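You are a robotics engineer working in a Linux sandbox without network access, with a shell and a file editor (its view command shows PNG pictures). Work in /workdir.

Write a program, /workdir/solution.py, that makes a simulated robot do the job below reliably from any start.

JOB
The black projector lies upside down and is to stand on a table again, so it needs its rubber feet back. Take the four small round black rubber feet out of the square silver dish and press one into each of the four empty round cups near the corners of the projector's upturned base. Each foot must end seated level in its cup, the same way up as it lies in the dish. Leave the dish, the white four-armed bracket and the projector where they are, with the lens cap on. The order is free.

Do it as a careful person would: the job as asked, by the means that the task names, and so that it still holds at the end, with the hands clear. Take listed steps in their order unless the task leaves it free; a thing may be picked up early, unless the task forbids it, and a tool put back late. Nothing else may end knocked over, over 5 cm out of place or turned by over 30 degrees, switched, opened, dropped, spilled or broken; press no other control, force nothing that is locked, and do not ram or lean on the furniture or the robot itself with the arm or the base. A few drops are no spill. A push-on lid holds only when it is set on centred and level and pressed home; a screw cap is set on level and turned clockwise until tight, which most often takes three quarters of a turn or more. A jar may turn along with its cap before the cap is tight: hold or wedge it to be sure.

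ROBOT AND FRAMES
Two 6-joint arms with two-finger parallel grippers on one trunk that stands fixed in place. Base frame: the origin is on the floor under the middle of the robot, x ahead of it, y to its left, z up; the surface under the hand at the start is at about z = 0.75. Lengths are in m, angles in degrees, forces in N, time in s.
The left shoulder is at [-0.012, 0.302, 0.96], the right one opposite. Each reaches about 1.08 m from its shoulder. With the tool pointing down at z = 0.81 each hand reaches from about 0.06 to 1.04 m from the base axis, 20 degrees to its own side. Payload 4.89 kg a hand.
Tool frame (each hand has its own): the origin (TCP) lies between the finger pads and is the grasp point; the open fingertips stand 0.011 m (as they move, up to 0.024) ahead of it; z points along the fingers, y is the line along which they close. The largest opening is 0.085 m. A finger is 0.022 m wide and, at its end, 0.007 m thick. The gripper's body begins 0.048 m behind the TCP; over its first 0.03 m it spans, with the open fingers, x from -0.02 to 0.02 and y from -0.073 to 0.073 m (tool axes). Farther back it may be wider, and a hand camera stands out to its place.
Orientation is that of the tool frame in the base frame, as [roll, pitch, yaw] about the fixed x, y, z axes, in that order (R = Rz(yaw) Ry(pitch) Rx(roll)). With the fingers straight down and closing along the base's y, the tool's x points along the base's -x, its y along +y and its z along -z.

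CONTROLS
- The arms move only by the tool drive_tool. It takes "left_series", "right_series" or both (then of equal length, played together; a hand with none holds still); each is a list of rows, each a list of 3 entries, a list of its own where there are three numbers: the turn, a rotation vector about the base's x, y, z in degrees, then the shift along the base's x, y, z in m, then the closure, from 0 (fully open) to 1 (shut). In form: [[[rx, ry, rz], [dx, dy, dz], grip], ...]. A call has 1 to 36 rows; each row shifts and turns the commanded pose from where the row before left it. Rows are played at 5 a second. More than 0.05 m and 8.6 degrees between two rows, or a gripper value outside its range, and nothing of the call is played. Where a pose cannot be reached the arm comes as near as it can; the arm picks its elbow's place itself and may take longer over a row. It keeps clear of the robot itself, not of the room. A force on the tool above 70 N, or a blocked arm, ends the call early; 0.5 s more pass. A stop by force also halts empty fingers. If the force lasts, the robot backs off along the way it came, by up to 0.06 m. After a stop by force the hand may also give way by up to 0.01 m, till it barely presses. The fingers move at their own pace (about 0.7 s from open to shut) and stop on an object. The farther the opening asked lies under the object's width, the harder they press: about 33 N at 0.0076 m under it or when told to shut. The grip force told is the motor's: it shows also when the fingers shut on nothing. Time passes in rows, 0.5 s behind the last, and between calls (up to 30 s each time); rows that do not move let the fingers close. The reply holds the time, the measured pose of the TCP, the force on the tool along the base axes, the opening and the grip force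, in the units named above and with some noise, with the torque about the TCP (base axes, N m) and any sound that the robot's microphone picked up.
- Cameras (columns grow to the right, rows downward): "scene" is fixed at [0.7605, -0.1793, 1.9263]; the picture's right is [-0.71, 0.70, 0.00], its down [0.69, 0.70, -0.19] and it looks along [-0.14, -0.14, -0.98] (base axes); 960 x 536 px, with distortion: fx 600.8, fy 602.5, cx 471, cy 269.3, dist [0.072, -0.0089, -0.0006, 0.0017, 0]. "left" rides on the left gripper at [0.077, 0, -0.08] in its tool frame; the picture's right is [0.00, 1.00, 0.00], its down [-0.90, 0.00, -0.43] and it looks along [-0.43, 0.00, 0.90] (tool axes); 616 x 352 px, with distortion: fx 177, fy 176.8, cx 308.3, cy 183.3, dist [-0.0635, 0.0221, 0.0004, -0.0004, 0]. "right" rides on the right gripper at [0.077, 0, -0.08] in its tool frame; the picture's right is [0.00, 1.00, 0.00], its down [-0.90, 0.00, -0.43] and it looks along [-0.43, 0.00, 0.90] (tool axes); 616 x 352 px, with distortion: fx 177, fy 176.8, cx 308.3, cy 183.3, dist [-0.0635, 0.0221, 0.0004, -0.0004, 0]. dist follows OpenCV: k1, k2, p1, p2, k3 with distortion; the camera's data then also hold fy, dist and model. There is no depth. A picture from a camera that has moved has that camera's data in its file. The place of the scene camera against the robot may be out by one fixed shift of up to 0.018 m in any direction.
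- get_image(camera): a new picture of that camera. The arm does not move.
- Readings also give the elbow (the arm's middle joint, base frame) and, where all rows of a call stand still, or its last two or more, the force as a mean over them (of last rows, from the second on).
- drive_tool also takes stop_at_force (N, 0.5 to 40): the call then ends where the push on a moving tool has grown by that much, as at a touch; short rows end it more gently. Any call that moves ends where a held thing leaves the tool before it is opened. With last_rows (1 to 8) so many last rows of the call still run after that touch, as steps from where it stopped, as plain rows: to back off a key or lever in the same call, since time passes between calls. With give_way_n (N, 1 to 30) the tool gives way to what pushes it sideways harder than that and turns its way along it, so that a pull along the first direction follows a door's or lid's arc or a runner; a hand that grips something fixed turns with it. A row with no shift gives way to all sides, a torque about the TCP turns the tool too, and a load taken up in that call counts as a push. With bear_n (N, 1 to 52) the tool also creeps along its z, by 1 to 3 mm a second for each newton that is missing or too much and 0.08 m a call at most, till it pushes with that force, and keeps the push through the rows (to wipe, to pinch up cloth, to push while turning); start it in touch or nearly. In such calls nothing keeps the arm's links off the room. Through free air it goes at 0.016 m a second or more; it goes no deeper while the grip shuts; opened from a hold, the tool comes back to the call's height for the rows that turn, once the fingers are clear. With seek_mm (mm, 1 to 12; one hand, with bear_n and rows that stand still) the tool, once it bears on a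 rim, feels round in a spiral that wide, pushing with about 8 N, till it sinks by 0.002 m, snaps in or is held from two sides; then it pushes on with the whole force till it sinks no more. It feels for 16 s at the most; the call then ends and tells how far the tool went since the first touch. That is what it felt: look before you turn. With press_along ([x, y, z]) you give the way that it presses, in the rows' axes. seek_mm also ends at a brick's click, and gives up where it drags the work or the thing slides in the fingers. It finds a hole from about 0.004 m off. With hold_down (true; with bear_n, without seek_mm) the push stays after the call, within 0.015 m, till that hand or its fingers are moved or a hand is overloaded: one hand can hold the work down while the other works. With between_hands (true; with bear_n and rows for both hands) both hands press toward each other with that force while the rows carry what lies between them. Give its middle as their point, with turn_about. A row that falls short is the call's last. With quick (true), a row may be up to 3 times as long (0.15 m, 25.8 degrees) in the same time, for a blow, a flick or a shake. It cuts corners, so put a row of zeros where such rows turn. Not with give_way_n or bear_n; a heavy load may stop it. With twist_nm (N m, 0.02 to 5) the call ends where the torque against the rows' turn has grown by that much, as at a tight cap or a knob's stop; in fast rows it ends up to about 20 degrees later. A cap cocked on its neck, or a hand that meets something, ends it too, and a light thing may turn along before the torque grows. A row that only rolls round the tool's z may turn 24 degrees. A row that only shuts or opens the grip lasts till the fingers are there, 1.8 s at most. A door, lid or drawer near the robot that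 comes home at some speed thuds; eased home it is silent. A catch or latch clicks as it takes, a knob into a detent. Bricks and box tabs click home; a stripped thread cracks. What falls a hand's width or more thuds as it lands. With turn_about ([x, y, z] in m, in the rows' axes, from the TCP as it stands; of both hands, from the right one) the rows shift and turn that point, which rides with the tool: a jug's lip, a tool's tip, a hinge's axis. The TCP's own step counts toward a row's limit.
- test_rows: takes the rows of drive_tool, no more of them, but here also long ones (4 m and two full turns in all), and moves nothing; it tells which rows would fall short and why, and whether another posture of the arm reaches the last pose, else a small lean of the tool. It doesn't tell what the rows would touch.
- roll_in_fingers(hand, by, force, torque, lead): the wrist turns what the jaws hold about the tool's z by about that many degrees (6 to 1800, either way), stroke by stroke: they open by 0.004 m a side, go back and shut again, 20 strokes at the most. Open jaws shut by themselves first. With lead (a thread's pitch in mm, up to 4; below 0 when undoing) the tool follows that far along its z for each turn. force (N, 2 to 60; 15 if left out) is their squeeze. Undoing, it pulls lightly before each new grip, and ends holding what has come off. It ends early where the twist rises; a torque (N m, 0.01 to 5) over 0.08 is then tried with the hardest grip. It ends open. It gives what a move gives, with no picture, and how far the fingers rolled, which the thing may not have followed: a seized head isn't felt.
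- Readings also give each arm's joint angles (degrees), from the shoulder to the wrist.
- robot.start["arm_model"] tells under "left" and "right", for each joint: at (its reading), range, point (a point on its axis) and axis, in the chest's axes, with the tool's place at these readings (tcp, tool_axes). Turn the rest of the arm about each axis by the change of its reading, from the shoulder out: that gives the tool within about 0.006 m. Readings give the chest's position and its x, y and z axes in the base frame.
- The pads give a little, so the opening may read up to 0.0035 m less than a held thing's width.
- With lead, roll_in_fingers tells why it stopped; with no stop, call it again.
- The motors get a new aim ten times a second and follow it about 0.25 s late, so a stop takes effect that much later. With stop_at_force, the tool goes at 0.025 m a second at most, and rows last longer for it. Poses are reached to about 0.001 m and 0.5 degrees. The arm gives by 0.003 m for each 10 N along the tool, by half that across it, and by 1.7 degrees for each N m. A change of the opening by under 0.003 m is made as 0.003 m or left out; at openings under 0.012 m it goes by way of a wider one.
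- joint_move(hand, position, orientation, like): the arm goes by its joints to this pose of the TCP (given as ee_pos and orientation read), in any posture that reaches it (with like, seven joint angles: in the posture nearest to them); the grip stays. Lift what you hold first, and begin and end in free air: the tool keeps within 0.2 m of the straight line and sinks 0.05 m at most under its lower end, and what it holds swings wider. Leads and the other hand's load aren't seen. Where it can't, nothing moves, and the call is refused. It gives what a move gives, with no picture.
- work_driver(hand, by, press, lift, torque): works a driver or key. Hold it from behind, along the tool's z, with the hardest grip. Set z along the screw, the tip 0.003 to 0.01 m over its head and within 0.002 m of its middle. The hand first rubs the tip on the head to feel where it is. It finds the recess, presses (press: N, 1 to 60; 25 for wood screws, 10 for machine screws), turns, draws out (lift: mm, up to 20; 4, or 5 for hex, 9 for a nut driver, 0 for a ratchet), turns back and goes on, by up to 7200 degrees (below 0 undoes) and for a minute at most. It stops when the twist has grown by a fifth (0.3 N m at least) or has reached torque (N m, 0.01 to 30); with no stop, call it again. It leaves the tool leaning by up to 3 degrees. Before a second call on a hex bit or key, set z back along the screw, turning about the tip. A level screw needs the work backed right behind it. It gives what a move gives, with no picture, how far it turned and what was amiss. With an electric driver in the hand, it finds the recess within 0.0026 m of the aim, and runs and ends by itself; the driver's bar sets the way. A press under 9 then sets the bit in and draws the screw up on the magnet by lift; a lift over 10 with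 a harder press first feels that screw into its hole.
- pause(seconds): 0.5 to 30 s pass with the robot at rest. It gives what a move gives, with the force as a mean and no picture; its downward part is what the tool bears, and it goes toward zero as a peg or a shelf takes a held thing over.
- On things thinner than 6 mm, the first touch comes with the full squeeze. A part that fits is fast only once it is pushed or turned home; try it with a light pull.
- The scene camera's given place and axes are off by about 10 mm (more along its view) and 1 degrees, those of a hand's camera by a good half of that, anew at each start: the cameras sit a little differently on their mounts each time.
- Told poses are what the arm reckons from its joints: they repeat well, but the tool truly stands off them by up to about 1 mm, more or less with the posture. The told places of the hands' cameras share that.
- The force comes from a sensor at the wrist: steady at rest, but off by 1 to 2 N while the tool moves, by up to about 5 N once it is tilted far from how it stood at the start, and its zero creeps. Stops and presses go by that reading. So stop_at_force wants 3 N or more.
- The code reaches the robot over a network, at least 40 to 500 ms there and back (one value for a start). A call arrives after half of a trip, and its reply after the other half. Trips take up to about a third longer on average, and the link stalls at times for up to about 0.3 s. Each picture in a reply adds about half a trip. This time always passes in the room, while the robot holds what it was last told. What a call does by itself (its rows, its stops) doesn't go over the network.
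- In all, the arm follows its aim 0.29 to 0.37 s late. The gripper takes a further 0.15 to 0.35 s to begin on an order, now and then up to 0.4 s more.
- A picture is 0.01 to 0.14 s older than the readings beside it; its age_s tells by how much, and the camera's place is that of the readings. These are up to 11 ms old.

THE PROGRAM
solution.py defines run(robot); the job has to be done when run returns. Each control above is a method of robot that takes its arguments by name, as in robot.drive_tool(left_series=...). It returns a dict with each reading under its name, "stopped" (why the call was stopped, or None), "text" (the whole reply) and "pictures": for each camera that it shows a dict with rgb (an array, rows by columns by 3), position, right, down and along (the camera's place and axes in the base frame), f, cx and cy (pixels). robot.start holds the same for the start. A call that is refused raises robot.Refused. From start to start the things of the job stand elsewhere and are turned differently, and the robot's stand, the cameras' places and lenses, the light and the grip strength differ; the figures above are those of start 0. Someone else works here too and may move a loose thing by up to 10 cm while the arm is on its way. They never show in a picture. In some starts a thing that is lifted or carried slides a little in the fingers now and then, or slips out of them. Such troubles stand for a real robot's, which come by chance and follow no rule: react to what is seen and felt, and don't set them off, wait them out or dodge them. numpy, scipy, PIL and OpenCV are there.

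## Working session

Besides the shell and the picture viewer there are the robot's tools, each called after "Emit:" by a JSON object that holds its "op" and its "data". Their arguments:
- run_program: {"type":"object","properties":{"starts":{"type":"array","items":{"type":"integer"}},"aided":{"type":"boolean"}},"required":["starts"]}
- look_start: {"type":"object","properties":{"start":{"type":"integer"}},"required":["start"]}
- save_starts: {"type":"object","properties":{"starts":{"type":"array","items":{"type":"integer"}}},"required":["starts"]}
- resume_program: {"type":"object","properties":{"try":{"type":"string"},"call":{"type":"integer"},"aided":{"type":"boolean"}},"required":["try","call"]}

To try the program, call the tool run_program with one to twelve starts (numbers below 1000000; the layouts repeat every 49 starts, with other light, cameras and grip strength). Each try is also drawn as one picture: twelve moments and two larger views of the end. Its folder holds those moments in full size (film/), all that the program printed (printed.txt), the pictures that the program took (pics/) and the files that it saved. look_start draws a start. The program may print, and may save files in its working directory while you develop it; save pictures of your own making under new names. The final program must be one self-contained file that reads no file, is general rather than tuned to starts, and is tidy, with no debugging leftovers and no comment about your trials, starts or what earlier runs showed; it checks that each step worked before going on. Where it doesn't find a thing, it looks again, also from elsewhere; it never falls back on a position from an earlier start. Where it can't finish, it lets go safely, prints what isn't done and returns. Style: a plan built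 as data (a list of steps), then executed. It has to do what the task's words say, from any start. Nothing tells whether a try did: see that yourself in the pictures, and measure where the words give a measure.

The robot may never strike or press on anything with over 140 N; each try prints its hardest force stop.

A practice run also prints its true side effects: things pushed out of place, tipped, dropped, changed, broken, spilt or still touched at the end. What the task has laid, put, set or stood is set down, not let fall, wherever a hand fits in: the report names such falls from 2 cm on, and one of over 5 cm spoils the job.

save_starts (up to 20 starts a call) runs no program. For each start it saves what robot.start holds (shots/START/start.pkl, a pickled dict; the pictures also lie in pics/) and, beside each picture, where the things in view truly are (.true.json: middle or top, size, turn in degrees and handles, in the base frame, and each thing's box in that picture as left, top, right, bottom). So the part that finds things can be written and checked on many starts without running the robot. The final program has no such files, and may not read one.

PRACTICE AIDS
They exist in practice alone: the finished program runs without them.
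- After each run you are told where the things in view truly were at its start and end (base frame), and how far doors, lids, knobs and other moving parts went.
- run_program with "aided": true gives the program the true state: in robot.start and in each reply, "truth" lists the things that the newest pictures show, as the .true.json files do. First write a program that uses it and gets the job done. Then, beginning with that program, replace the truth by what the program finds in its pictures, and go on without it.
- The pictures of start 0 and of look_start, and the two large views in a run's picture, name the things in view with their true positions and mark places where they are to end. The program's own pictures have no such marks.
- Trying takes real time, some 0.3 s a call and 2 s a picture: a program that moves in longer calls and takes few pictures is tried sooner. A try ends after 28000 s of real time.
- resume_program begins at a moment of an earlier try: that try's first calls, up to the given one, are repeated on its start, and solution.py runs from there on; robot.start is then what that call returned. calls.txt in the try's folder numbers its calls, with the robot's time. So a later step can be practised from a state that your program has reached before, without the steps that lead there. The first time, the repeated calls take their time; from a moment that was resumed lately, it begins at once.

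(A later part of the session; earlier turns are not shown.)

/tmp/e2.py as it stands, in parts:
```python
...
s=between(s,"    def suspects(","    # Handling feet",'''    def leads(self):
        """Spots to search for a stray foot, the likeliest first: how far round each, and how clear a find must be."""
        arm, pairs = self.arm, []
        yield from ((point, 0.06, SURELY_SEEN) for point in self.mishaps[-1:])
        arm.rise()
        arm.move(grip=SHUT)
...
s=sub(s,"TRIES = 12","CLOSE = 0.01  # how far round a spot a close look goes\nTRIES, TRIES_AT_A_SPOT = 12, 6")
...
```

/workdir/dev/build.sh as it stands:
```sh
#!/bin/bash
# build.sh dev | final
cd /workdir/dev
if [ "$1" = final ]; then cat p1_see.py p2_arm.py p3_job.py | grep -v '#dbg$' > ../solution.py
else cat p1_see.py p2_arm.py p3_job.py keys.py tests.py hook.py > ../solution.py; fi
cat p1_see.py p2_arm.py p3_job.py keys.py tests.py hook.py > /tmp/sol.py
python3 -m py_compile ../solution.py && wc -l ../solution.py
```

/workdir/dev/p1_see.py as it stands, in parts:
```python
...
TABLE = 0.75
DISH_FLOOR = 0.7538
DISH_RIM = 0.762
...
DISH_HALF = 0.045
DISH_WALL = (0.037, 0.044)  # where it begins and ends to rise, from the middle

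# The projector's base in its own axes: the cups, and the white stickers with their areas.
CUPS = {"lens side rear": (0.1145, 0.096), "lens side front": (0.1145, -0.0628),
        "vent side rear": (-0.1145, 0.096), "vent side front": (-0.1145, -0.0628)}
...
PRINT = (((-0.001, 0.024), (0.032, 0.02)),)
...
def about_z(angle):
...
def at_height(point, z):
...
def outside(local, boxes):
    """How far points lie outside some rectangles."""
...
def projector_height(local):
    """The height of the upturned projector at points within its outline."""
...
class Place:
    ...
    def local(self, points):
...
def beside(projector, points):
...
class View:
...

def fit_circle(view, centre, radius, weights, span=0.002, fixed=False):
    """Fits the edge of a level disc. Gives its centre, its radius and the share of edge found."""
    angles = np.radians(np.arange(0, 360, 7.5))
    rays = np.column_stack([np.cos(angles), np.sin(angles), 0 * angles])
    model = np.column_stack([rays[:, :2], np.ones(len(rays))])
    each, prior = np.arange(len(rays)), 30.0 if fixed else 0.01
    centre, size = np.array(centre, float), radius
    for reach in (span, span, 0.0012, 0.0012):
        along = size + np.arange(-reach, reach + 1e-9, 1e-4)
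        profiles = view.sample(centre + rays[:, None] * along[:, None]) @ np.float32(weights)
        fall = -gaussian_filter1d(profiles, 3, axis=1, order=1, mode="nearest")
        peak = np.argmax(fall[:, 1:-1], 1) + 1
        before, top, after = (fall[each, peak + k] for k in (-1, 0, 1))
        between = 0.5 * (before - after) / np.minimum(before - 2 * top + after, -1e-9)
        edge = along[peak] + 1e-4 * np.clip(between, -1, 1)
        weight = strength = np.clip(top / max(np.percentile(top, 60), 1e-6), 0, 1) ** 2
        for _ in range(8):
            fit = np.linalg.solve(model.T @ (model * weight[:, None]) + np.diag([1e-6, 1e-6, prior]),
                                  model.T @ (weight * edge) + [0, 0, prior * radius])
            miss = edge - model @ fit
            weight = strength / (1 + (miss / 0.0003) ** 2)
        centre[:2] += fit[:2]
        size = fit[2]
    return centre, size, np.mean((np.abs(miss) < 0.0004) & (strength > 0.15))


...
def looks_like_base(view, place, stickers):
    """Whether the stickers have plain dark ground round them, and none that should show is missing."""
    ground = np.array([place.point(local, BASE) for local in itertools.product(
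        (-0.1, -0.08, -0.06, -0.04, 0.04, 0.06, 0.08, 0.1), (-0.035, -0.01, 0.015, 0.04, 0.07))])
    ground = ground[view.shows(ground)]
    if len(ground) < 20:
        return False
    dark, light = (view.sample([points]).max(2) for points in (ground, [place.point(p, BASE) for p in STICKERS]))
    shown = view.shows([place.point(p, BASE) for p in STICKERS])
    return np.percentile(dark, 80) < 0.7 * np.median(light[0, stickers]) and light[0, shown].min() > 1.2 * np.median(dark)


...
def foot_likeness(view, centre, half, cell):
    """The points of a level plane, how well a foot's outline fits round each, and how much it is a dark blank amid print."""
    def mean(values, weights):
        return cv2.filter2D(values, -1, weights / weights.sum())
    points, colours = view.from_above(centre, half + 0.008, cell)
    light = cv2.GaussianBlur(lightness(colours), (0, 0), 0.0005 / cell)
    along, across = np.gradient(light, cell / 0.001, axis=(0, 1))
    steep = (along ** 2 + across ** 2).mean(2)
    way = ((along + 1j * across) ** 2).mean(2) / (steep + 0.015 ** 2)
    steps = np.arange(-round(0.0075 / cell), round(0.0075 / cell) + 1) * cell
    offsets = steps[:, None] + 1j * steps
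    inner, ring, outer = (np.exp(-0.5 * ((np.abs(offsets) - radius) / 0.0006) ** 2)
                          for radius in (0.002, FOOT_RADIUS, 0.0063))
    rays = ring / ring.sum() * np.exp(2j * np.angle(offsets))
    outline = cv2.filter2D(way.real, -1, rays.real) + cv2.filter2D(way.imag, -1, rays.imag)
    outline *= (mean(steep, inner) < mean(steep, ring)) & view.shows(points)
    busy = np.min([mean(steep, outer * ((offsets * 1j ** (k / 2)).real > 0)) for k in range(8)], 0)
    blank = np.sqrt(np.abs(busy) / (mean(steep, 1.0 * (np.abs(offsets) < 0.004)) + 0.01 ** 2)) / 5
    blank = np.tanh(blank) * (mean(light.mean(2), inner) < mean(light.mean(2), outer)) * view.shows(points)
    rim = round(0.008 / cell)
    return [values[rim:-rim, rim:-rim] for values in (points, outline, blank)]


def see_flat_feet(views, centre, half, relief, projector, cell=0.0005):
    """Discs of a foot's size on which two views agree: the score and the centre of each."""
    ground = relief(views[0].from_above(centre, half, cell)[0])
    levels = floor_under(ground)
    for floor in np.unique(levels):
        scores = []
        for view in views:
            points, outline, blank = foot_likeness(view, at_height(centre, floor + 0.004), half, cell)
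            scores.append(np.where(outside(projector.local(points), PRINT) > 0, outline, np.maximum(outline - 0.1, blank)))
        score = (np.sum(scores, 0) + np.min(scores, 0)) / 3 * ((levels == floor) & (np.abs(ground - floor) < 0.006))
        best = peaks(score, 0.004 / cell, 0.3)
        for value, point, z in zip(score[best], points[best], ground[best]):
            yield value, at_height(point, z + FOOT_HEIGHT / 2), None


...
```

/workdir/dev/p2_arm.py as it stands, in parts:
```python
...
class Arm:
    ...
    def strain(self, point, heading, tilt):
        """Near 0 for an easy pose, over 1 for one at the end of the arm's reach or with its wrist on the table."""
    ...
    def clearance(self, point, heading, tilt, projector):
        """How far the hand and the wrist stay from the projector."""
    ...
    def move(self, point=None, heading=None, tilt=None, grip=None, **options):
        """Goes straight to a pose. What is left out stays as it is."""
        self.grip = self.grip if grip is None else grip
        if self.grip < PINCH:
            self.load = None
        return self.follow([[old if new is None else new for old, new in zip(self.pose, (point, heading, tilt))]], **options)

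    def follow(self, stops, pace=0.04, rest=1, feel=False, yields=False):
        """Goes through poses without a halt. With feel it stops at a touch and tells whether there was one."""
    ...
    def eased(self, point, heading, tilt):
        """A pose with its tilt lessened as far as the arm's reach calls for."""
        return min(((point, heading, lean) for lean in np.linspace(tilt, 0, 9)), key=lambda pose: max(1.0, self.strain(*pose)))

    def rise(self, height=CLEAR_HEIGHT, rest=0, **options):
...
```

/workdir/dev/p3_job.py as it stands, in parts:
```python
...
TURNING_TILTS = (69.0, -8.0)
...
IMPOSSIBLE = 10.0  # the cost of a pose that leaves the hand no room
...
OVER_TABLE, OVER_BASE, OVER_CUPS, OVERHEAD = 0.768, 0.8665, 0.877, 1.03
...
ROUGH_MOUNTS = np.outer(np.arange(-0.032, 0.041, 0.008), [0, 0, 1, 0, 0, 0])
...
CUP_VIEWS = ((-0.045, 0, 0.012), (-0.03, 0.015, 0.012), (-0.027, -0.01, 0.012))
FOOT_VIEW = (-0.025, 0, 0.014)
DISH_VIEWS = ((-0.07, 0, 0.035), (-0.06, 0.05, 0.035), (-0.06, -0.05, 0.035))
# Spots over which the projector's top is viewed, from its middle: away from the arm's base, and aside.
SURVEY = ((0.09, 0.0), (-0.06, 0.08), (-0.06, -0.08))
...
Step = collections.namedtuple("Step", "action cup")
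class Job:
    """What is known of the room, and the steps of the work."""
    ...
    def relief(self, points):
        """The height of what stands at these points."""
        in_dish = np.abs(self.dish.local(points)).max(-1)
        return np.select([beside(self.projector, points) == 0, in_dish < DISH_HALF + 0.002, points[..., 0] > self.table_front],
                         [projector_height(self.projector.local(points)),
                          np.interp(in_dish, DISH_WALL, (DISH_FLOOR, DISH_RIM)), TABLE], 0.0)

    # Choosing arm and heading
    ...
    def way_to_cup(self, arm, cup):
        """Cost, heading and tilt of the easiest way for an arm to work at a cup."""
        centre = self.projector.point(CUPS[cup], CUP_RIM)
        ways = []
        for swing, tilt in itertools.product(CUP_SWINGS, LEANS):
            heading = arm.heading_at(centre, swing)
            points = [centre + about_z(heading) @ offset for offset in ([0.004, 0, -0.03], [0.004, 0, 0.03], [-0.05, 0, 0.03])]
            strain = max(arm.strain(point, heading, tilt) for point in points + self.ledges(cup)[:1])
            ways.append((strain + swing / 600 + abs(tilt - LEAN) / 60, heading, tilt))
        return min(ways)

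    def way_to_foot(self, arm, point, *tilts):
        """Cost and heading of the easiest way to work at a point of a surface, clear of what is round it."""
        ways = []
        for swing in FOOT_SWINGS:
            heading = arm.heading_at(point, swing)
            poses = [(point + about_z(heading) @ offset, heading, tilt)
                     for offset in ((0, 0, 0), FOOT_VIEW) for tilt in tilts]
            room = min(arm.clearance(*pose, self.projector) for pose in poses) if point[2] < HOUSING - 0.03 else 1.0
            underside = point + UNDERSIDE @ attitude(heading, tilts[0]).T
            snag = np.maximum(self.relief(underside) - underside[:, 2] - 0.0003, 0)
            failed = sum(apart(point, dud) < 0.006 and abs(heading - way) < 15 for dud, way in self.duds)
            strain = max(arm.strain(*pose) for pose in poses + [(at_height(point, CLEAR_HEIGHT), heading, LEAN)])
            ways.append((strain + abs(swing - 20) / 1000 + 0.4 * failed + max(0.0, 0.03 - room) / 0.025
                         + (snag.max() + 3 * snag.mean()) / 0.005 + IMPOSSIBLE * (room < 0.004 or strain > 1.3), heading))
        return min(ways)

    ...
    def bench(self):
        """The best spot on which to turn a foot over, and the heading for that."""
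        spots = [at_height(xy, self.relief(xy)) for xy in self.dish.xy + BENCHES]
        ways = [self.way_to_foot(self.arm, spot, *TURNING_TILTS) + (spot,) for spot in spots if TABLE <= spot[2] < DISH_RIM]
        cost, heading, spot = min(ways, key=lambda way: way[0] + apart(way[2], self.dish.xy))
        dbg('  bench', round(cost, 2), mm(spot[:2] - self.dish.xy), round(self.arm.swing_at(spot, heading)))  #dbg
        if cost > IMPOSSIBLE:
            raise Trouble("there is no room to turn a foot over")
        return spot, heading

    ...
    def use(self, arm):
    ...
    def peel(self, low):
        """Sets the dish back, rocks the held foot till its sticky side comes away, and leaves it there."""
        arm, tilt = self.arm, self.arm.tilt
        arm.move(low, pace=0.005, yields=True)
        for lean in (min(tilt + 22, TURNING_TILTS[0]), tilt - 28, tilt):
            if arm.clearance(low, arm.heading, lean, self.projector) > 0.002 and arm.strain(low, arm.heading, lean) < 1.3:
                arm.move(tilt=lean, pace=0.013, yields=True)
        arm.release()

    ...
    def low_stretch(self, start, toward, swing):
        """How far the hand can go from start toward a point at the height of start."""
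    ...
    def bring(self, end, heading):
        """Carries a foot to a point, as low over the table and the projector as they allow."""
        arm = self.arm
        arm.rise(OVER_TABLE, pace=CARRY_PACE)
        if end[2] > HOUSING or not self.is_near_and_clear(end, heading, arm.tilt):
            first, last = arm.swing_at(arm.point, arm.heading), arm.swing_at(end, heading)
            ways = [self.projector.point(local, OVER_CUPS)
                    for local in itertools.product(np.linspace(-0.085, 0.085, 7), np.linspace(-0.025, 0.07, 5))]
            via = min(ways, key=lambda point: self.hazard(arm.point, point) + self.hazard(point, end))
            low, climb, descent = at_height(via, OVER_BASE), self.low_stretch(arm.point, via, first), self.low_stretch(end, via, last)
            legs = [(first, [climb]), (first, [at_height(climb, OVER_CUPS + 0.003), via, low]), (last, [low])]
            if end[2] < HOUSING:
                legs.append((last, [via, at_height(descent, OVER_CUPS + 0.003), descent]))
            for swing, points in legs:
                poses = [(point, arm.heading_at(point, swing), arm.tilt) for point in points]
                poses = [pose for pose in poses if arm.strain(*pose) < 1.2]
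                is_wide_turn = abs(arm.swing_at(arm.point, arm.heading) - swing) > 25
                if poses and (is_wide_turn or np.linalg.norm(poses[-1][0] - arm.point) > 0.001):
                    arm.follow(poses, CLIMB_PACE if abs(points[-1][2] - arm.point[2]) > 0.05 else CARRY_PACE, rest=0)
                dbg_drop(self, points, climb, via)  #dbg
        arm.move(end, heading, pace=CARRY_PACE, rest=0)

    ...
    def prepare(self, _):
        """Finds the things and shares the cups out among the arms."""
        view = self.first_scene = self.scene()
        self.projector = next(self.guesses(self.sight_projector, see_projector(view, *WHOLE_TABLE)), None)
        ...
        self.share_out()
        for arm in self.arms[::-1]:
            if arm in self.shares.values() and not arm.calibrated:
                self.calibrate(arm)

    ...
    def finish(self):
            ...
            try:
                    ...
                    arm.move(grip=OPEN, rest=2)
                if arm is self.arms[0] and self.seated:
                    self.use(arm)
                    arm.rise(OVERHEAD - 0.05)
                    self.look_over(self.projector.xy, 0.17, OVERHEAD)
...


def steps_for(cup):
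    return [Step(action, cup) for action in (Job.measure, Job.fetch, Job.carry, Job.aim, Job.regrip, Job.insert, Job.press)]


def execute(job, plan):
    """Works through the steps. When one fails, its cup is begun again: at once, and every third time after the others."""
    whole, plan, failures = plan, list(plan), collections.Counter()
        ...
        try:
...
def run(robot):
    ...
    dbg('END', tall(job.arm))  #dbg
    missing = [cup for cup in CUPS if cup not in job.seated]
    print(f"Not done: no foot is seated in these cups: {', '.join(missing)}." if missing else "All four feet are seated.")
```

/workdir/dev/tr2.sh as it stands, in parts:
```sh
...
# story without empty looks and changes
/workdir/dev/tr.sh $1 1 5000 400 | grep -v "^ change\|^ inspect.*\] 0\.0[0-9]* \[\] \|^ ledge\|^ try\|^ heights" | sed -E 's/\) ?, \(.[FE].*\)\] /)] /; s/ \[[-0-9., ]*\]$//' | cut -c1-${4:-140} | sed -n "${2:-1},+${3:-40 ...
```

```bash
cd /workdir; cat > /tmp/e.py <<'E'
def sub(f,a,b):
    p='/workdir/dev/'+f; s=open(p).read(); assert s.count(a)==1,(s.count(a),a); open(p,'w').write(s.replace(a,b))
S,A,J='p1_see.py','p2_arm.py','p3_job.py'
sub(S,'span=0.002, fixed=False):','span=0.002):')
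sub(S,'np.arange(len(rays)), 30.0 if fixed else 0.01','np.arange(len(rays)), 0.01')
sub(S,'''    return np.percentile(dark, 80) < 0.7 * np.median(light[0, stickers]) and light[0, shown].min() > 1.2 * np.median(dark)
''','''    is_dark = np.percentile(dark, 80) < 0.7 * np.median(light[0, stickers])
    return is_dark and light[0, shown].min() > 1.2 * np.median(dark)
''')
sub(S,'''"""The points of a level plane, how well a foot's outline fits round each, and how much it is a dark blank amid print."""''',
'''"""Points of a level plane, how well a foot's outline fits round each, and how much each is a blank amid print."""''')
sub(S,'''            scores.append(np.where(outside(projector.local(points), PRINT) > 0, outline, np.maximum(outline - 0.1, blank)))
''','''            on_print = outside(projector.local(points), PRINT) == 0
            scores.append(np.where(on_print, np.maximum(outline - 0.1, blank), outline))
''')
sub(A,'''        return self.follow([[old if new is None else new for old, new in zip(self.pose, (point, heading, tilt))]], **options)
''','''        pose = [old if new is None else new for old, new in zip(self.pose, (point, heading, tilt))]
        return self.follow([pose], **options)
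''')
sub(A,'''        return min(((point, heading, lean) for lean in np.linspace(tilt, 0, 9)), key=lambda pose: max(1.0, self.strain(*pose)))
''','''        poses = [(point, heading, lean) for lean in np.linspace(tilt, 0, 9)]
        return min(poses, key=lambda pose: max(1.0, self.strain(*pose)))
''')
sub(J,'''        return np.select([beside(self.projector, points) == 0, in_dish < DISH_HALF + 0.002, points[..., 0] > self.table_front],
                         [projector_height(self.projector.local(points)),
                          np.interp(in_dish, DISH_WALL, (DISH_FLOOR, DISH_RIM)), TABLE], 0.0)
''','''        return np.select(
            [beside(self.projector, points) == 0, in_dish < DISH_HALF + 0.002, points[..., 0] > self.table_front],
            [projector_height(self.projector.local(points)), np.interp(in_dish, DISH_WALL, DISH_LEVELS), TABLE], 0.0)
''')
sub(S,'''DISH_WALL = (0.037, 0.044)  # where it begins and ends to rise, from the middle
''','''DISH_WALL = (0.037, 0.044)  # where it begins and ends to rise, from the middle
DISH_LEVELS = (DISH_FLOOR, DISH_RIM)
''')
sub(J,'''            points = [centre + about_z(heading) @ offset for offset in ([0.004, 0, -0.03], [0.004, 0, 0.03], [-0.05, 0, 0.03])]
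''','''            points = [centre + about_z(heading) @ offset for offset in ROOM_AT_CUP]
''')
sub(J,'''FOOT_VIEW = (-0.025, 0, 0.014)
''','''FOOT_VIEW = (-0.025, 0, 0.014)
ROOM_AT_CUP = ((0.004, 0, -0.03), (0.004, 0, 0.03), (-0.05, 0, 0.03))  # what the arm has to reach round a cup
''')
sub(J,'''            ways.append((strain + abs(swing - 20) / 1000 + 0.4 * failed + max(0.0, 0.03 - room) / 0.025
                         + (snag.max() + 3 * snag.mean()) / 0.005 + IMPOSSIBLE * (room < 0.004 or strain > 1.3), heading))
''','''            cost = strain + abs(swing - 20) / 1000 + 0.4 * failed + max(0.0, 0.03 - room) / 0.025
            cost += (snag.max() + 3 * snag.mean()) / 0.005 + IMPOSSIBLE * (room < 0.004 or strain > 1.3)
            ways.append((cost, heading))
''')
sub(J,'''        ways = [self.way_to_foot(self.arm, spot, *TURNING_TILTS) + (spot,) for spot in spots if TABLE <= spot[2] < DISH_RIM]
''','''        ways = [(*self.way_to_foot(self.arm, spot, *TURNING_TILTS), spot)
                for spot in spots if TABLE <= spot[2] < DISH_RIM]
''')
sub(J,'''            if arm.clearance(low, arm.heading, lean, self.projector) > 0.002 and arm.strain(low, arm.heading, lean) < 1.3:
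''','''            pose = low, arm.heading, lean
            if arm.clearance(*pose, self.projector) > 0.002 and arm.strain(*pose) < 1.3:
''')
sub(J,'''            low, climb, descent = at_height(via, OVER_BASE), self.low_stretch(arm.point, via, first), self.low_stretch(end, via, last)
''','''            low = at_height(via, OVER_BASE)
            climb, descent = self.low_stretch(arm.point, via, first), self.low_stretch(end, via, last)
''')
sub(J,'''    return [Step(action, cup) for action in (Job.measure, Job.fetch, Job.carry, Job.aim, Job.regrip, Job.insert, Job.press)]
''','''    actions = Job.measure, Job.fetch, Job.carry, Job.aim, Job.regrip, Job.insert, Job.press
    return [Step(action, cup) for action in actions]
''')
sub(J,'''"""Works through the steps. When one fails, its cup is begun again: at once, and every third time after the others."""''',
'''"""Works through the steps. When one fails, its cup is begun again: at once, but every third time last."""''')
sub(J,'''    missing = [cup for cup in CUPS if cup not in job.seated]
    print(f"Not done: no foot is seated in these cups: {', '.join(missing)}." if missing else "All four feet are seated.")
''','''    missing = ", ".join(cup for cup in CUPS if cup not in job.seated)
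    print(f"Not done: no foot is seated in these cups: {missing}." if missing else "All four feet are seated.")
''')
sub(J,'''        for arm in self.arms[::-1]:
            try:
                if arm.load''','''        right, left = self.arms
        for arm in (left, right):
            try:
                if arm.load''')
sub(J,'''                if arm is self.arms[0] and self.seated:
                    self.use(arm)
''','''                if arm is right and left.parked and self.seated:
                    self.use(arm)
''')
E
python3 /tmp/e.py; dev/build.sh final; awk 'length>120{print FILENAME": "FNR": "length": "$0}' solution.py; cat dev/tests.py; dev/build.sh dev
cat dev/tr2.sh
```

```text
1448 ../solution.py
TESTS = {}
LIMIT = 1500
1599 ../solution.py
#!/bin/bash
# story without empty looks and changes
/workdir/dev/tr.sh $1 1 5000 400 | grep -v "^ change\|^ inspect.*\] 0\.0[0-9]* \[\] \|^ ledge\|^ try\|^ heights" | sed -E 's/\) ?, \(.[FE].*\)\] /)] /; s/ \[[-0-9., ]*\]$//' | cut -c1-${4:-140} | sed -n "${2:-1},+${3:-40}p"
```

Emit:
{"op": "run_program", "data": {"starts": [80,111,112,113,115,116,117,118,120,122,123,125], "aided": true}}

```text
start 80: the program ran to its end; ended at 684 s after 488 calls; force stops 0; side effects: none; picture: runs/039_start80/film.png
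truly, at the start (base frame, m): lens side rear foot cup top [0.852, 0.26, 0.865], turned -16.0 degrees; lens side front foot cup top [0.808, 0.107, 0.865], turned -16.0 degrees; vent side rear foot cup top [0.633, 0.324, 0.865], turned -16.0 degrees; vent side front foot cup top [0.588, 0.171, 0.865], turned -16.0 degrees; screw dish middle [0.63, -0.1, 0.756], turned -90.0 degrees; projector middle [0.716, 0.2, 0.81], turned -16.0 degrees; lens cap middle [0.751, 0.027, 0.822], turned -16.0 degrees; ceiling bracket middle [1.256, -0.34, 0.775], turned -90.0 degrees; dust filter middle [0.588, 0.267, 0.817], turned -16.0 degrees; tilt foot middle [0.704, 0.103, 0.857], turned -16.0 degrees
truly, at the end (base frame, m): lens side rear foot cup top [0.852, 0.26, 0.865], turned -16.0 degrees; lens side front foot cup top [0.808, 0.108, 0.865], turned -16.0 degrees; vent side rear foot cup top [0.633, 0.324, 0.865], turned -16.0 degrees; rubber foot middle [0.588, 0.172, 0.868], turned -166.0 degrees; vent side front foot cup top [0.588, 0.171, 0.865], turned -16.0 degrees; screw dish middle [0.63, -0.1, 0.756], turned -90.0 degrees; projector middle [0.716, 0.2, 0.81], turned -16.0 degrees; lens cap middle [0.751, 0.028, 0.822], turned -16.0 degrees; ceiling bracket middle [1.256, -0.34, 0.775], turned -90.0 degrees; tilt foot middle [0.704, 0.103, 0.857], turned -16.0 degrees; focus ring middle [0.754, 0.037, 0.822], turned to 20.0 degrees (shut 0.0, open 120.0); dust filter middle [0.588, 0.267, 0.817], turned -16.0 degrees
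truly, parts that move: focus ring turns from 0 (shut) to 120 (open) degrees: 20 at the start, 20 to 20 on the way, 20 at the end; console power button slides from 0 (shut) to 2 (open) mm: -0 at the start, -0 to -0 on the way, -0 at the end; inner pliers handle turns from 0 (shut) to 172 (open) degrees: -0 at the start, -0 to -0 on the way, -0 at the end; outer pliers handle turns from 0 (shut) to 172 (open) degrees: -0 at the start, -0 to -0 on the way, -0 at the end
All four feet are seated.

start 111: the program ran to its end; ended at 584 s after 481 calls; force stops 0; side effects: none; picture: runs/039_start111/film.png
truly, at the start (base frame, m): lens side rear foot cup top [0.97, 0.135, 0.865], turned -17.0 degrees; lens side front foot cup top [0.924, -0.017, 0.865], turned -17.0 degrees; vent side rear foot cup top [0.752, 0.202, 0.865], turned -17.0 degrees; vent side front foot cup top [0.705, 0.051, 0.865], turned -17.0 degrees; screw dish middle [0.58, -0.05, 0.756], turned -90.0 degrees; projector middle [0.833, 0.077, 0.81], turned -17.0 degrees; lens cap middle [0.865, -0.096, 0.822], turned -17.0 degrees; ceiling bracket middle [1.206, -0.29, 0.775], turned -90.0 degrees; dust filter middle [0.706, 0.147, 0.817], turned -17.0 degrees; tilt foot middle [0.82, -0.02, 0.857], turned -17.0 degrees
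truly, at the end (base frame, m): rubber foot middle [0.971, 0.135, 0.868], turned -50.0 degrees; lens side rear foot cup top [0.971, 0.135, 0.865], turned -17.0 degrees; rubber foot middle [0.924, -0.016, 0.868], turned -53.0 degrees; lens side front foot cup top [0.924, -0.016, 0.865], turned -17.0 degrees; rubber foot middle [0.752, 0.203, 0.868], turned 152.0 degrees; vent side rear foot cup top [0.752, 0.202, 0.865], turned -17.0 degrees; vent side front foot cup top [0.705, 0.051, 0.865], turned -17.0 degrees; screw dish middle [0.58, -0.05, 0.756], turned -90.0 degrees; projector middle [0.833, 0.077, 0.81], turned -17.0 degrees; lens cap middle [0.865, -0.095, 0.822], turned -17.0 degrees; ceiling bracket middle [1.206, -0.29, 0.775], turned -90.0 degrees; tilt foot middle [0.82, -0.019, 0.857], turned -17.0 degrees; focus ring middle [0.868, -0.086, 0.822], turned to 20.0 degrees (shut 0.0, open 120.0); dust filter middle [0.706, 0.147, 0.817], turned -17.0 degrees
truly, parts that move: focus ring turns from 0 (shut) to 120 (open) degrees: 20 at the start, 20 to 20 on the way, 20 at the end; console power button slides from 0 (shut) to 2 (open) mm: -0 at the start, -0 to -0 on the way, -0 at the end; inner pliers handle turns from 0 (shut) to 172 (open) degrees: -0 at the start, -0 to -0 on the way, -0 at the end; outer pliers handle turns from 0 (shut) to 172 (open) degrees: -0 at the start, -0 to -0 on the way, -0 at the end; second bracket arm slides from -48 (shut) to 22 (open) mm: 0 at the start, 0 to 0 on the way, 0 at the end; first bracket arm slides from -46 (shut) to 24 (open) mm: -0 at the start, -0 to -0 on the way, -0 at the end
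All four feet are seated.

start 112: the program ran to its end; ended at 715 s after 457 calls; force stops 0; side effects: none; picture: runs/039_start112/film.png
truly, at the start (base frame, m): lens side rear foot cup top [0.771, 0.369, 0.865], turned 3.0 degrees; lens side front foot cup top [0.779, 0.211, 0.865], turned 3.0 degrees; vent side rear foot cup top [0.542, 0.358, 0.865], turned 3.0 degrees; vent side front foot cup top [0.55, 0.2, 0.865], turned 3.0 degrees; screw dish middle [0.63, -0.05, 0.756], turned -90.0 degrees; projector middle [0.661, 0.268, 0.81], turned 3.0 degrees; lens cap middle [0.75, 0.117, 0.822], turned 3.0 degrees; ceiling bracket middle [1.256, -0.29, 0.775], turned -90.0 degrees; dust filter middle [0.518, 0.29, 0.817], turned 3.0 degrees; tilt foot middle [0.682, 0.173, 0.857], turned 3.0 degrees; focus ring middle [0.75, 0.126, 0.822], turned to 20.0 degrees (shut 0.0, open 120.0)
truly, at the end (base frame, m): lens side rear foot cup top [0.771, 0.369, 0.865], turned 3.0 degrees; lens side front foot cup top [0.779, 0.211, 0.865], turned 3.0 degrees; vent side rear foot cup top [0.542, 0.358, 0.865], turned 3.0 degrees; vent side front foot cup top [0.55, 0.199, 0.865], turned 3.0 degrees; screw dish middle [0.63, -0.05, 0.756], turned -90.0 degrees; projector middle [0.661, 0.268, 0.81], turned 3.0 degrees; lens cap middle [0.751, 0.117, 0.822], turned 3.0 degrees; ceiling bracket middle [1.256, -0.29, 0.775], turned -90.0 degrees; tilt foot middle [0.682, 0.173, 0.857], turned 3.0 degrees; focus ring middle [0.75, 0.126, 0.822], turned to 20.0 degrees (shut 0.0, open 120.0); dust filter middle [0.518, 0.29, 0.817], turned 3.0 degrees
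truly, parts that move: focus ring turns from 0 (shut) to 120 (open) degrees: 20 at the start, 20 to 20 on the way, 20 at the end; console power button slides from 0 (shut) to 2 (open) mm: -0 at the start, -0 to -0 on the way, -0 at the end; projector source button slides from 0 (shut) to 2 (open) mm: -0 at the start, -0 to -0 on the way, -0 at the end; projector power button slides from 0 (shut) to 2 (open) mm: -0 at the start, -0 to -0 on the way, -0 at the end
All four feet are seated.

start 113: the program ran to its end; ended at 609 s after 483 calls; force stops 0; side effects: none; picture: runs/039_start113/film.png
truly, at the start (base frame, m): lens side rear foot cup top [1.005, 0.139, 0.865], turned -34.0 degrees; lens side front foot cup top [0.917, 0.007, 0.865], turned -34.0 degrees; vent side rear foot cup top [0.814, 0.266, 0.865], turned -34.0 degrees; vent side front foot cup top [0.726, 0.134, 0.865], turned -34.0 degrees; screw dish middle [0.58, 0.0, 0.756], turned -90.0 degrees; projector middle [0.856, 0.123, 0.81], turned -34.0 degrees; lens cap middle [0.838, -0.052, 0.822], turned -34.0 degrees; ceiling bracket middle [1.206, -0.24, 0.775], turned -90.0 degrees; dust filter middle [0.754, 0.226, 0.817], turned -34.0 degrees; tilt foot middle [0.816, 0.034, 0.857], turned -34.0 degrees
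truly, at the end (base frame, m): rubber foot middle [1.005, 0.138, 0.868], turned -40.0 degrees; lens side rear foot cup top [1.005, 0.139, 0.865], turned -34.0 degrees; rubber foot middle [0.917, 0.007, 0.868], turned -79.0 degrees; lens side front foot cup top [0.917, 0.007, 0.865], turned -34.0 degrees; rubber foot middle [0.814, 0.266, 0.868], turned -43.0 degrees; vent side rear foot cup top [0.814, 0.266, 0.865], turned -34.0 degrees; vent side front foot cup top [0.726, 0.134, 0.865], turned -34.0 degrees; screw dish middle [0.58, 0.0, 0.756], turned -90.0 degrees; projector middle [0.856, 0.123, 0.81], turned -34.0 degrees; lens cap middle [0.838, -0.052, 0.822], turned -34.0 degrees; ceiling bracket middle [1.206, -0.24, 0.775], turned -90.0 degrees; tilt foot middle [0.816, 0.034, 0.857], turned -34.0 degrees; focus ring middle [0.843, -0.044, 0.822], turned to 20.0 degrees (shut 0.0, open 120.0); dust filter middle [0.754, 0.226, 0.817], turned -34.0 degrees
truly, parts that move: focus ring turns from 0 (shut) to 120 (open) degrees: 20 at the start, 20 to 20 on the way, 20 at the end; console power button slides from 0 (shut) to 2 (open) mm: -0 at the start, -0 to -0 on the way, -0 at the end; second bracket arm slides from -48 (shut) to 22 (open) mm: 0 at the start, 0 to 0 on the way, 0 at the end; inner pliers handle turns from 0 (shut) to 172 (open) degrees: -0 at the start, -0 to -0 on the way, -0 at the end; outer pliers handle turns from 0 (shut) to 172 (open) degrees: -0 at the start, -0 to -0 on the way, -0 at the end; first bracket arm slides from -46 (shut) to 24 (open) mm: -0 at the start, -0 to -0 on the way, -0 at the end
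All four feet are seated.

start 115: the program ran to its end; ended at 612 s after 442 calls; force stops 0; side effects: none; picture: runs/039_start115/film.png
truly, at the start (base frame, m): rubber foot middle [0.598, -0.068, 0.756], turned -90.0 degrees; lens side rear foot cup top [0.8, 0.314, 0.865], turned -35.0 degrees; rubber foot middle [0.562, -0.068, 0.756], turned -90.0 degrees; lens side front foot cup top [0.711, 0.183, 0.865], turned -35.0 degrees; rubber foot middle [0.598, -0.032, 0.756], turned -90.0 degrees; vent side rear foot cup top [0.612, 0.443, 0.865], turned -35.0 degrees; rubber foot middle [0.562, -0.032, 0.756], turned -90.0 degrees; vent side front foot cup top [0.522, 0.313, 0.865], turned -35.0 degrees; screw dish middle [0.58, -0.05, 0.756], turned -90.0 degrees; projector middle [0.652, 0.3, 0.81], turned -35.0 degrees; lens cap middle [0.631, 0.125, 0.822], turned -35.0 degrees; ceiling bracket middle [1.206, -0.29, 0.775], turned -90.0 degrees; dust filter middle [0.551, 0.404, 0.817], turned -35.0 degrees; tilt foot middle [0.61, 0.211, 0.857], turned -35.0 degrees; focus ring middle [0.636, 0.133, 0.822], turned to 20.0 degrees (shut 0.0, open 120.0)
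truly, at the end (base frame, m): rubber foot middle [0.8, 0.313, 0.868], turned 24.0 degrees; lens side rear foot cup top [0.801, 0.314, 0.865], turned -35.0 degrees; rubber foot middle [0.71, 0.183, 0.868], turned -1.0 degrees; lens side front foot cup top [0.711, 0.183, 0.865], turned -35.0 degrees; rubber foot middle [0.612, 0.444, 0.868], turned -30.0 degrees; vent side rear foot cup top [0.612, 0.443, 0.865], turned -35.0 degrees; rubber foot middle [0.522, 0.313, 0.868], turned 59.0 degrees; vent side front foot cup top [0.522, 0.313, 0.865], turned -35.0 degrees; screw dish middle [0.58, -0.05, 0.756], turned -90.0 degrees; projector middle [0.652, 0.3, 0.81], turned -35.0 degrees; lens cap middle [0.631, 0.125, 0.822], turned -35.0 degrees; ceiling bracket middle [1.206, -0.29, 0.775], turned -90.0 degrees; tilt foot middle [0.61, 0.211, 0.857], turned -35.0 degrees; focus ring middle [0.637, 0.133, 0.822], turned to 20.0 degrees (shut 0.0, open 120.0); dust filter middle [0.552, 0.404, 0.817], turned -35.0 degrees
truly, parts that move: focus ring turns from 0 (shut) to 120 (open) degrees: 20 at the start, 20 to 20 on the way, 20 at the end; console power button slides from 0 (shut) to 2 (open) mm: -0 at the start, -0 to -0 on the way, -0 at the end
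All four feet are seated.

start 116: the program ran to its end; ended at 494 s after 397 calls; force stops 0; side effects: none; picture: runs/039_start116/film.png
truly, at the start (base frame, m): lens side rear foot cup top [1.067, 0.138, 0.865], turned -27.0 degrees; lens side front foot cup top [0.996, -0.004, 0.865], turned -27.0 degrees; vent side rear foot cup top [0.863, 0.241, 0.865], turned -27.0 degrees; vent side front foot cup top [0.792, 0.1, 0.865], turned -27.0 degrees; screw dish middle [0.58, 0.0, 0.756], turned -90.0 degrees; projector middle [0.922, 0.104, 0.81], turned -27.0 degrees; lens cap middle [0.924, -0.072, 0.822], turned -27.0 degrees; ceiling bracket middle [1.206, -0.24, 0.775], turned -90.0 degrees
truly, at the end (base frame, m): rubber foot middle [1.068, 0.138, 0.868], turned -45.0 degrees; lens side rear foot cup top [1.067, 0.138, 0.865], turned -27.0 degrees; rubber foot middle [0.996, -0.004, 0.868], turned -55.0 degrees; lens side front foot cup top [0.996, -0.004, 0.865], turned -27.0 degrees; rubber foot middle [0.864, 0.242, 0.868], turned -37.0 degrees; vent side rear foot cup top [0.863, 0.241, 0.865], turned -27.0 degrees; vent side front foot cup top [0.792, 0.1, 0.865], turned -27.0 degrees; screw dish middle [0.58, 0.0, 0.756], turned -90.0 degrees; projector middle [0.922, 0.104, 0.81], turned -27.0 degrees; lens cap middle [0.924, -0.072, 0.822], turned -27.0 degrees; ceiling bracket middle [1.206, -0.24, 0.775], turned -90.0 degrees; tilt foot middle [0.893, 0.011, 0.857], turned -27.0 degrees; focus ring middle [0.929, -0.063, 0.822], turned to 20.0 degrees (shut 0.0, open 120.0); dust filter middle [0.809, 0.194, 0.817], turned -27.0 degrees; precision screwdriver middle [1.057, -0.224, 0.757], turned 39.0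 degrees
truly, parts that move: focus ring turns from 0 (shut) to 120 (open) degrees: 20 at the start, 20 to 20 on the way, 20 at the end; console power button slides from 0 (shut) to 2 (open) mm: -0 at the start, -0 to -0 on the way, -0 at the end; second bracket arm slides from -48 (shut) to 22 (open) mm: 0 at the start, 0 to 0 on the way, 0 at the end; inner pliers handle turns from 0 (shut) to 172 (open) degrees: -0 at the start, -0 to -0 on the way, -0 at the end; first bracket arm slides from -46 (shut) to 24 (open) mm: -0 at the start, -0 to -0 on the way, -0 at the end
All four feet are seated.

start 117: the program ran to its end; ended at 1455 s after 991 calls; force stops 0; side effects: none; picture: runs/039_start117/film.png
truly, at the start (base frame, m): lens side rear foot cup top [1.046, 0.088, 0.865], turned -50.0 degrees; lens side front foot cup top [0.925, -0.014, 0.865], turned -50.0 degrees; vent side rear foot cup top [0.899, 0.263, 0.865], turned -50.0 degrees; vent side front foot cup top [0.778, 0.161, 0.865], turned -50.0 degrees; screw dish middle [0.58, 0.0, 0.756], turned -90.0 degrees; projector middle [0.899, 0.113, 0.81], turned -50.0 degrees; lens cap middle [0.833, -0.049, 0.822], turned -50.0 degrees; ceiling bracket middle [1.206, -0.24, 0.775], turned -90.0 degrees; dust filter middle [0.83, 0.241, 0.817], turned -50.0 degrees; tilt foot middle [0.836, 0.039, 0.857], turned -50.0 degrees; focus ring middle [0.84, -0.043, 0.822], turned to 20.0 degrees (shut 0.0, open 120.0)
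truly, at the end (base frame, m): 
truly, parts that move: focus ring turns from 0 (shut) to 120 (open) degrees: 20 at the start, 20 to 20 on the way, 20 at the end; console power button slides from 0 (shut) to 2 (open) mm: -0 at the start, -0 to -0 on the way, -0 at the end; second bracket arm slides from -48 (shut) to 22 (open) mm: 0 at the start, 0 to 0 on the way, 0 at the end; first bracket arm slides from -46 (shut) to 24 (open) mm: -0 at the start, -0 to -0 on the way, -0 at the end; inner pliers handle turns from 0 (shut) to 172 (open) degrees: -0 at the start, -0 to -0 on the way, -0 at the end; outer pliers handle turns from 0 (shut) to 172 (open) degrees: -0 at the start, -0 to -0 on the way, -0 at the end
insert (vent side rear): left arm: the foot slipped out of the fingers.
fetch (vent side front): no loose foot is in sight.
fetch (vent side front): no loose foot is in sight.
fetch (vent side front): no loose foot is in sight.
Not done: no foot is seated in these cups: vent side front.

start 118: the program ran to its end; ended at 726 s after 462 calls; force stops 0; side effects: none; picture: runs/039_start118/film.png
truly, at the start (base frame, m): lens side rear foot cup top [0.661, -0.186, 0.865], turned 177.0 degrees; lens side front foot cup top [0.668, -0.027, 0.865], turned 177.0 degrees; vent side rear foot cup top [0.89, -0.196, 0.865], turned 177.0 degrees; vent side front foot cup top [0.897, -0.037, 0.865], turned 177.0 degrees; screw dish middle [0.53, -0.05, 0.756], turned -90.0 degrees; projector middle [0.78, -0.095, 0.81], turned 177.0 degrees; lens cap middle [0.705, 0.064, 0.822], turned 177.0 degrees; ceiling bracket middle [1.156, -0.29, 0.775], turned -90.0 degrees; focus ring middle [0.705, 0.054, 0.822], turned to 20.0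 degrees (shut 0.0, open 120.0); tilt foot middle [0.768, 0.002, 0.857], turned 177.0 degrees
truly, at the end (base frame, m): rubber foot middle [0.661, -0.186, 0.868], turned -78.0 degrees; lens side rear foot cup top [0.661, -0.186, 0.865], turned 177.0 degrees; lens side front foot cup top [0.668, -0.028, 0.865], turned 177.0 degrees; rubber foot middle [0.89, -0.196, 0.868], turned -73.0 degrees; vent side rear foot cup top [0.89, -0.196, 0.865], turned 177.0 degrees; vent side front foot cup top [0.897, -0.038, 0.865], turned 177.0 degrees; screw dish middle [0.53, -0.05, 0.756], turned -90.0 degrees; projector middle [0.78, -0.095, 0.81], turned 177.0 degrees; lens cap middle [0.705, 0.064, 0.822], turned 177.0 degrees; ceiling bracket middle [1.156, -0.29, 0.775], turned -90.0 degrees; tilt foot middle [0.768, 0.002, 0.857], turned 177.0 degrees; focus ring middle [0.705, 0.054, 0.822], turned to 20.0 degrees (shut 0.0, open 120.0); dust filter middle [0.921, -0.131, 0.817], turned 177.0 degrees; cross-head screwdriver middle [0.925, -0.436, 0.761], turned 85.0 degrees
truly, parts that move: focus ring turns from 0 (shut) to 120 (open) degrees: 20 at the start, 20 to 20 on the way, 20 at the end; console power button slides from 0 (shut) to 2 (open) mm: -0 at the start, -0 to -0 on the way, -0 at the end; inner pliers handle turns from 0 (shut) to 172 (open) degrees: -0 at the start, -0 to -0 on the way, -0 at the end; outer pliers handle turns from 0 (shut) to 172 (open) degrees: -0 at the start, -0 to -0 on the way, -0 at the end; first bracket arm slides from -46 (shut) to 24 (open) mm: -0 at the start, -0 to -0 on the way, -0 at the end; first arm pivot turns from -60 (shut) to 40 (open) degrees: -0 at the start, -0 to -0 on the way, -0 at the end; second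 bracket arm slides from -48 (shut) to 22 (open) mm: 0 at the start, 0 to 0 on the way, 0 at the end
All four feet are seated.

start 120: the program ran to its end; ended at 591 s after 438 calls; force stops 0; side effects: none; picture: runs/039_start120/film.png
truly, at the start (base frame, m): lens side rear foot cup top [0.794, 0.277, 0.865], turned -12.0 degrees; lens side front foot cup top [0.762, 0.122, 0.865], turned -12.0 degrees; vent side rear foot cup top [0.57, 0.323, 0.865], turned -12.0 degrees; vent side front foot cup top [0.538, 0.168, 0.865], turned -12.0 degrees; screw dish middle [0.53, -0.1, 0.756], turned -90.0 degrees; projector middle [0.663, 0.206, 0.81], turned -12.0 degrees; lens cap middle [0.712, 0.037, 0.822], turned -12.0 degrees; ceiling bracket middle [1.156, -0.34, 0.775], turned -90.0 degrees; dust filter middle [0.53, 0.264, 0.817], turned -12.0 degrees; tilt foot middle [0.659, 0.109, 0.857], turned -12.0 degrees; focus ring middle [0.714, 0.047, 0.822], turned to 20.0 degrees (shut 0.0, open 120.0)
truly, at the end (base frame, m): lens side rear foot cup top [0.794, 0.277, 0.865], turned -12.0 degrees; rubber foot middle [0.762, 0.122, 0.868], turned 25.0 degrees; lens side front foot cup top [0.763, 0.122, 0.865], turned -12.0 degrees; vent side rear foot cup top [0.57, 0.323, 0.865], turned -12.0 degrees; vent side front foot cup top [0.538, 0.168, 0.865], turned -12.0 degrees; screw dish middle [0.53, -0.1, 0.756], turned -90.0 degrees; projector middle [0.663, 0.206, 0.81], turned -12.0 degrees; lens cap middle [0.712, 0.037, 0.822], turned -12.0 degrees; ceiling bracket middle [1.156, -0.34, 0.775], turned -90.0 degrees; tilt foot middle [0.659, 0.109, 0.857], turned -12.0 degrees; focus ring middle [0.714, 0.047, 0.822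], turned to 20.0 degrees (shut 0.0, open 120.0); dust filter middle [0.53, 0.263, 0.817], turned -12.0 degrees
truly, parts that move: focus ring turns from 0 (shut) to 120 (open) degrees: 20 at the start, 20 to 20 on the way, 20 at the end; console power button slides from 0 (shut) to 2 (open) mm: -0 at the start, -0 to -0 on the way, -0 at the end; projector power button slides from 0 (shut) to 2 (open) mm: -0 at the start, -0 to -0 on the way, -0 at the end
All four feet are seated.

start 122: the program ran to its end; ended at 641 s after 518 calls; force stops 0; side effects: none; picture: runs/039_start122/film.png
truly, at the start (base frame, m): lens side rear foot cup top [1.013, -0.041, 0.865], turned -110.0 degrees; lens side front foot cup top [0.864, 0.012, 0.865], turned -110.0 degrees; rubber foot middle [0.648, -0.032, 0.756], turned -90.0 degrees; vent side rear foot cup top [1.091, 0.174, 0.865], turned -110.0 degrees; vent side front foot cup top [0.942, 0.228, 0.865], turned -110.0 degrees; screw dish middle [0.63, -0.05, 0.756], turned -90.0 degrees; projector middle [0.962, 0.099, 0.81], turned -110.0 degrees; lens cap middle [0.788, 0.075, 0.822], turned -110.0 degrees; ceiling bracket middle [1.256, -0.29, 0.775], turned -90.0 degrees; tilt foot middle [0.866, 0.117, 0.857], turned -110.0 degrees; focus ring middle [0.797, 0.071, 0.822], turned to 20.0 degrees (shut 0.0, open 120.0)
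truly, at the end (base frame, m): rubber foot middle [1.013, -0.041, 0.868], turned -124.0 degrees; lens side rear foot cup top [1.014, -0.041, 0.865], turned -110.0 degrees; rubber foot middle [0.864, 0.012, 0.868], turned -47.0 degrees; lens side front foot cup top [0.864, 0.012, 0.865], turned -110.0 degrees; rubber foot middle [1.091, 0.174, 0.868], turned -39.0 degrees; vent side rear foot cup top [1.091, 0.174, 0.865], turned -110.0 degrees; rubber foot middle [0.941, 0.228, 0.868], turned -44.0 degrees; vent side front foot cup top [0.942, 0.228, 0.865], turned -110.0 degrees; screw dish middle [0.631, -0.05, 0.756], turned -90.0 degrees; projector middle [0.962, 0.099, 0.81], turned -110.0 degrees; lens cap middle [0.788, 0.075, 0.822], turned -110.0 degrees; ceiling bracket middle [1.256, -0.29, 0.775], turned -90.0 degrees; tilt foot middle [0.866, 0.116, 0.857], turned -110.0 degrees; focus ring middle [0.797, 0.071, 0.822], turned to 20.0 degrees (shut 0.0, open 120.0); dust filter middle [1.038, 0.223, 0.817], turned -110.0 degrees
truly, parts that move: focus ring turns from 0 (shut) to 120 (open) degrees: 20 at the start, 20 to 20 on the way, 20 at the end; console power button slides from 0 (shut) to 2 (open) mm: -0 at the start, -0 to -0 on the way, -0 at the end; inner pliers handle turns from 0 (shut) to 172 (open) degrees: -0 at the start, -0 to -0 on the way, -0 at the end; outer pliers handle turns from 0 (shut) to 172 (open) degrees: -0 at the start, -0 to -0 on the way, -0 at the end; second bracket arm slides from -48 (shut) to 22 (open) mm: 0 at the start, 0 to 0 on the way, 0 at the end
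All four feet are seated.

start 123: the program ran to its end; ended at 672 s after 496 calls; force stops 0; side effects: none; picture: runs/039_start123/film.png
truly, at the start (base frame, m): lens side rear foot cup top [0.888, -0.072, 0.865], turned -115.0 degrees; lens side front foot cup top [0.744, -0.006, 0.865], turned -115.0 degrees; vent side rear foot cup top [0.983, 0.136, 0.865], turned -115.0 degrees; vent side front foot cup top [0.839, 0.202, 0.865], turned -115.0 degrees; screw dish middle [0.58, -0.05, 0.756], turned -90.0 degrees; projector middle [0.848, 0.072, 0.81], turned -115.0 degrees; lens cap middle [0.673, 0.063, 0.822], turned -115.0 degrees; ceiling bracket middle [1.206, -0.29, 0.775], turned -90.0 degrees; tilt foot middle [0.754, 0.098, 0.857], turned -115.0 degrees; focus ring middle [0.682, 0.059, 0.822], turned to 20.0 degrees (shut 0.0, open 120.0)
truly, at the end (base frame, m): rubber foot middle [0.888, -0.073, 0.868], turned -58.0 degrees; lens side rear foot cup top [0.888, -0.072, 0.865], turned -115.0 degrees; rubber foot middle [0.743, -0.006, 0.868], turned -71.0 degrees; lens side front foot cup top [0.744, -0.006, 0.865], turned -115.0 degrees; rubber foot middle [0.983, 0.136, 0.868], turned 163.0 degrees; vent side rear foot cup top [0.983, 0.136, 0.865], turned -115.0 degrees; vent side front foot cup top [0.839, 0.202, 0.865], turned -115.0 degrees; screw dish middle [0.58, -0.05, 0.756], turned -90.0 degrees; projector middle [0.848, 0.072, 0.81], turned -115.0 degrees; lens cap middle [0.673, 0.063, 0.822], turned -115.0 degrees; ceiling bracket middle [1.206, -0.29, 0.775], turned -90.0 degrees; tilt foot middle [0.755, 0.098, 0.857], turned -115.0 degrees; focus ring middle [0.682, 0.059, 0.822], turned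 to 20.0 degrees (shut 0.0, open 120.0); dust filter middle [0.935, 0.188, 0.817], turned -115.0 degrees
truly, parts that move: focus ring turns from 0 (shut) to 120 (open) degrees: 20 at the start, 20 to 20 on the way, 20 at the end; console power button slides from 0 (shut) to 2 (open) mm: -0 at the start, -0 to -0 on the way, -0 at the end; inner pliers handle turns from 0 (shut) to 172 (open) degrees: -0 at the start, -0 to -0 on the way, -0 at the end; outer pliers handle turns from 0 (shut) to 172 (open) degrees: -0 at the start, -0 to -0 on the way, -0 at the end; first bracket arm slides from -46 (shut) to 24 (open) mm: -0 at the start, -0 to -0 on the way, -0 at the end; second bracket arm slides from -48 (shut) to 22 (open) mm: 0 at the start, 0 to 0 on the way, 0 at the end
All four feet are seated.

start 125: the program ran to its end; ended at 623 s after 447 calls; force stops 0; side effects: none; picture: runs/039_start125/film.png
truly, at the start (base frame, m): rubber foot middle [0.598, -0.018, 0.756], turned -90.0 degrees; lens side rear foot cup top [0.928, -0.087, 0.865], turned -124.0 degrees; rubber foot middle [0.562, -0.018, 0.756], turned -90.0 degrees; lens side front foot cup top [0.797, 0.002, 0.865], turned -124.0 degrees; rubber foot middle [0.598, 0.018, 0.756], turned -90.0 degrees; vent side rear foot cup top [1.057, 0.102, 0.865], turned -124.0 degrees; rubber foot middle [0.562, 0.018, 0.756], turned -90.0 degrees; vent side front foot cup top [0.926, 0.191, 0.865], turned -124.0 degrees; screw dish middle [0.58, 0.0, 0.756], turned -90.0 degrees; projector middle [0.913, 0.062, 0.81], turned -124.0 degrees; lens cap middle [0.739, 0.082, 0.822], turned -124.0 degrees; ceiling bracket middle [1.206, -0.24, 0.775], turned -90.0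 degrees; focus ring middle [0.747, 0.076, 0.822], turned to 20.0 degrees (shut 0.0, open 120.0); tilt foot middle [0.825, 0.103, 0.857], turned -124.0 degrees
truly, at the end (base frame, m): rubber foot middle [0.928, -0.087, 0.868], turned -60.0 degrees; lens side rear foot cup top [0.928, -0.087, 0.865], turned -124.0 degrees; rubber foot middle [0.797, 0.002, 0.868], turned -56.0 degrees; lens side front foot cup top [0.797, 0.002, 0.865], turned -124.0 degrees; rubber foot middle [1.057, 0.103, 0.868], turned -44.0 degrees; vent side rear foot cup top [1.057, 0.102, 0.865], turned -124.0 degrees; rubber foot middle [0.926, 0.192, 0.868], turned -29.0 degrees; vent side front foot cup top [0.926, 0.192, 0.865], turned -124.0 degrees; screw dish middle [0.58, 0.0, 0.756], turned -90.0 degrees; projector middle [0.913, 0.062, 0.81], turned -124.0 degrees; lens cap middle [0.739, 0.082, 0.822], turned -124.0 degrees; ceiling bracket middle [1.206, -0.24, 0.775], turned -90.0 degrees; tilt foot middle [0.825, 0.103, 0.857], turned -124.0 degrees; focus ring middle [0.747, 0.076, 0.822], turned to 20.0 degrees (shut 0.0, open 120.0); dust filter middle [1.017, 0.163, 0.817], turned -124.0 degrees; precision screwdriver middle [1.057, -0.224, 0.757], turned 39.0 degrees
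truly, parts that move: focus ring turns from 0 (shut) to 120 (open) degrees: 20 at the start, 20 to 20 on the way, 20 at the end; console power button slides from 0 (shut) to 2 (open) mm: -0 at the start, -0 to -0 on the way, -0 at the end; inner pliers handle turns from 0 (shut) to 172 (open) degrees: -0 at the start, -0 to -0 on the way, -0 at the end; outer pliers handle turns from 0 (shut) to 172 (open) degrees: -0 at the start, -0 to -0 on the way, -0 at the end
All four feet are seated.
```

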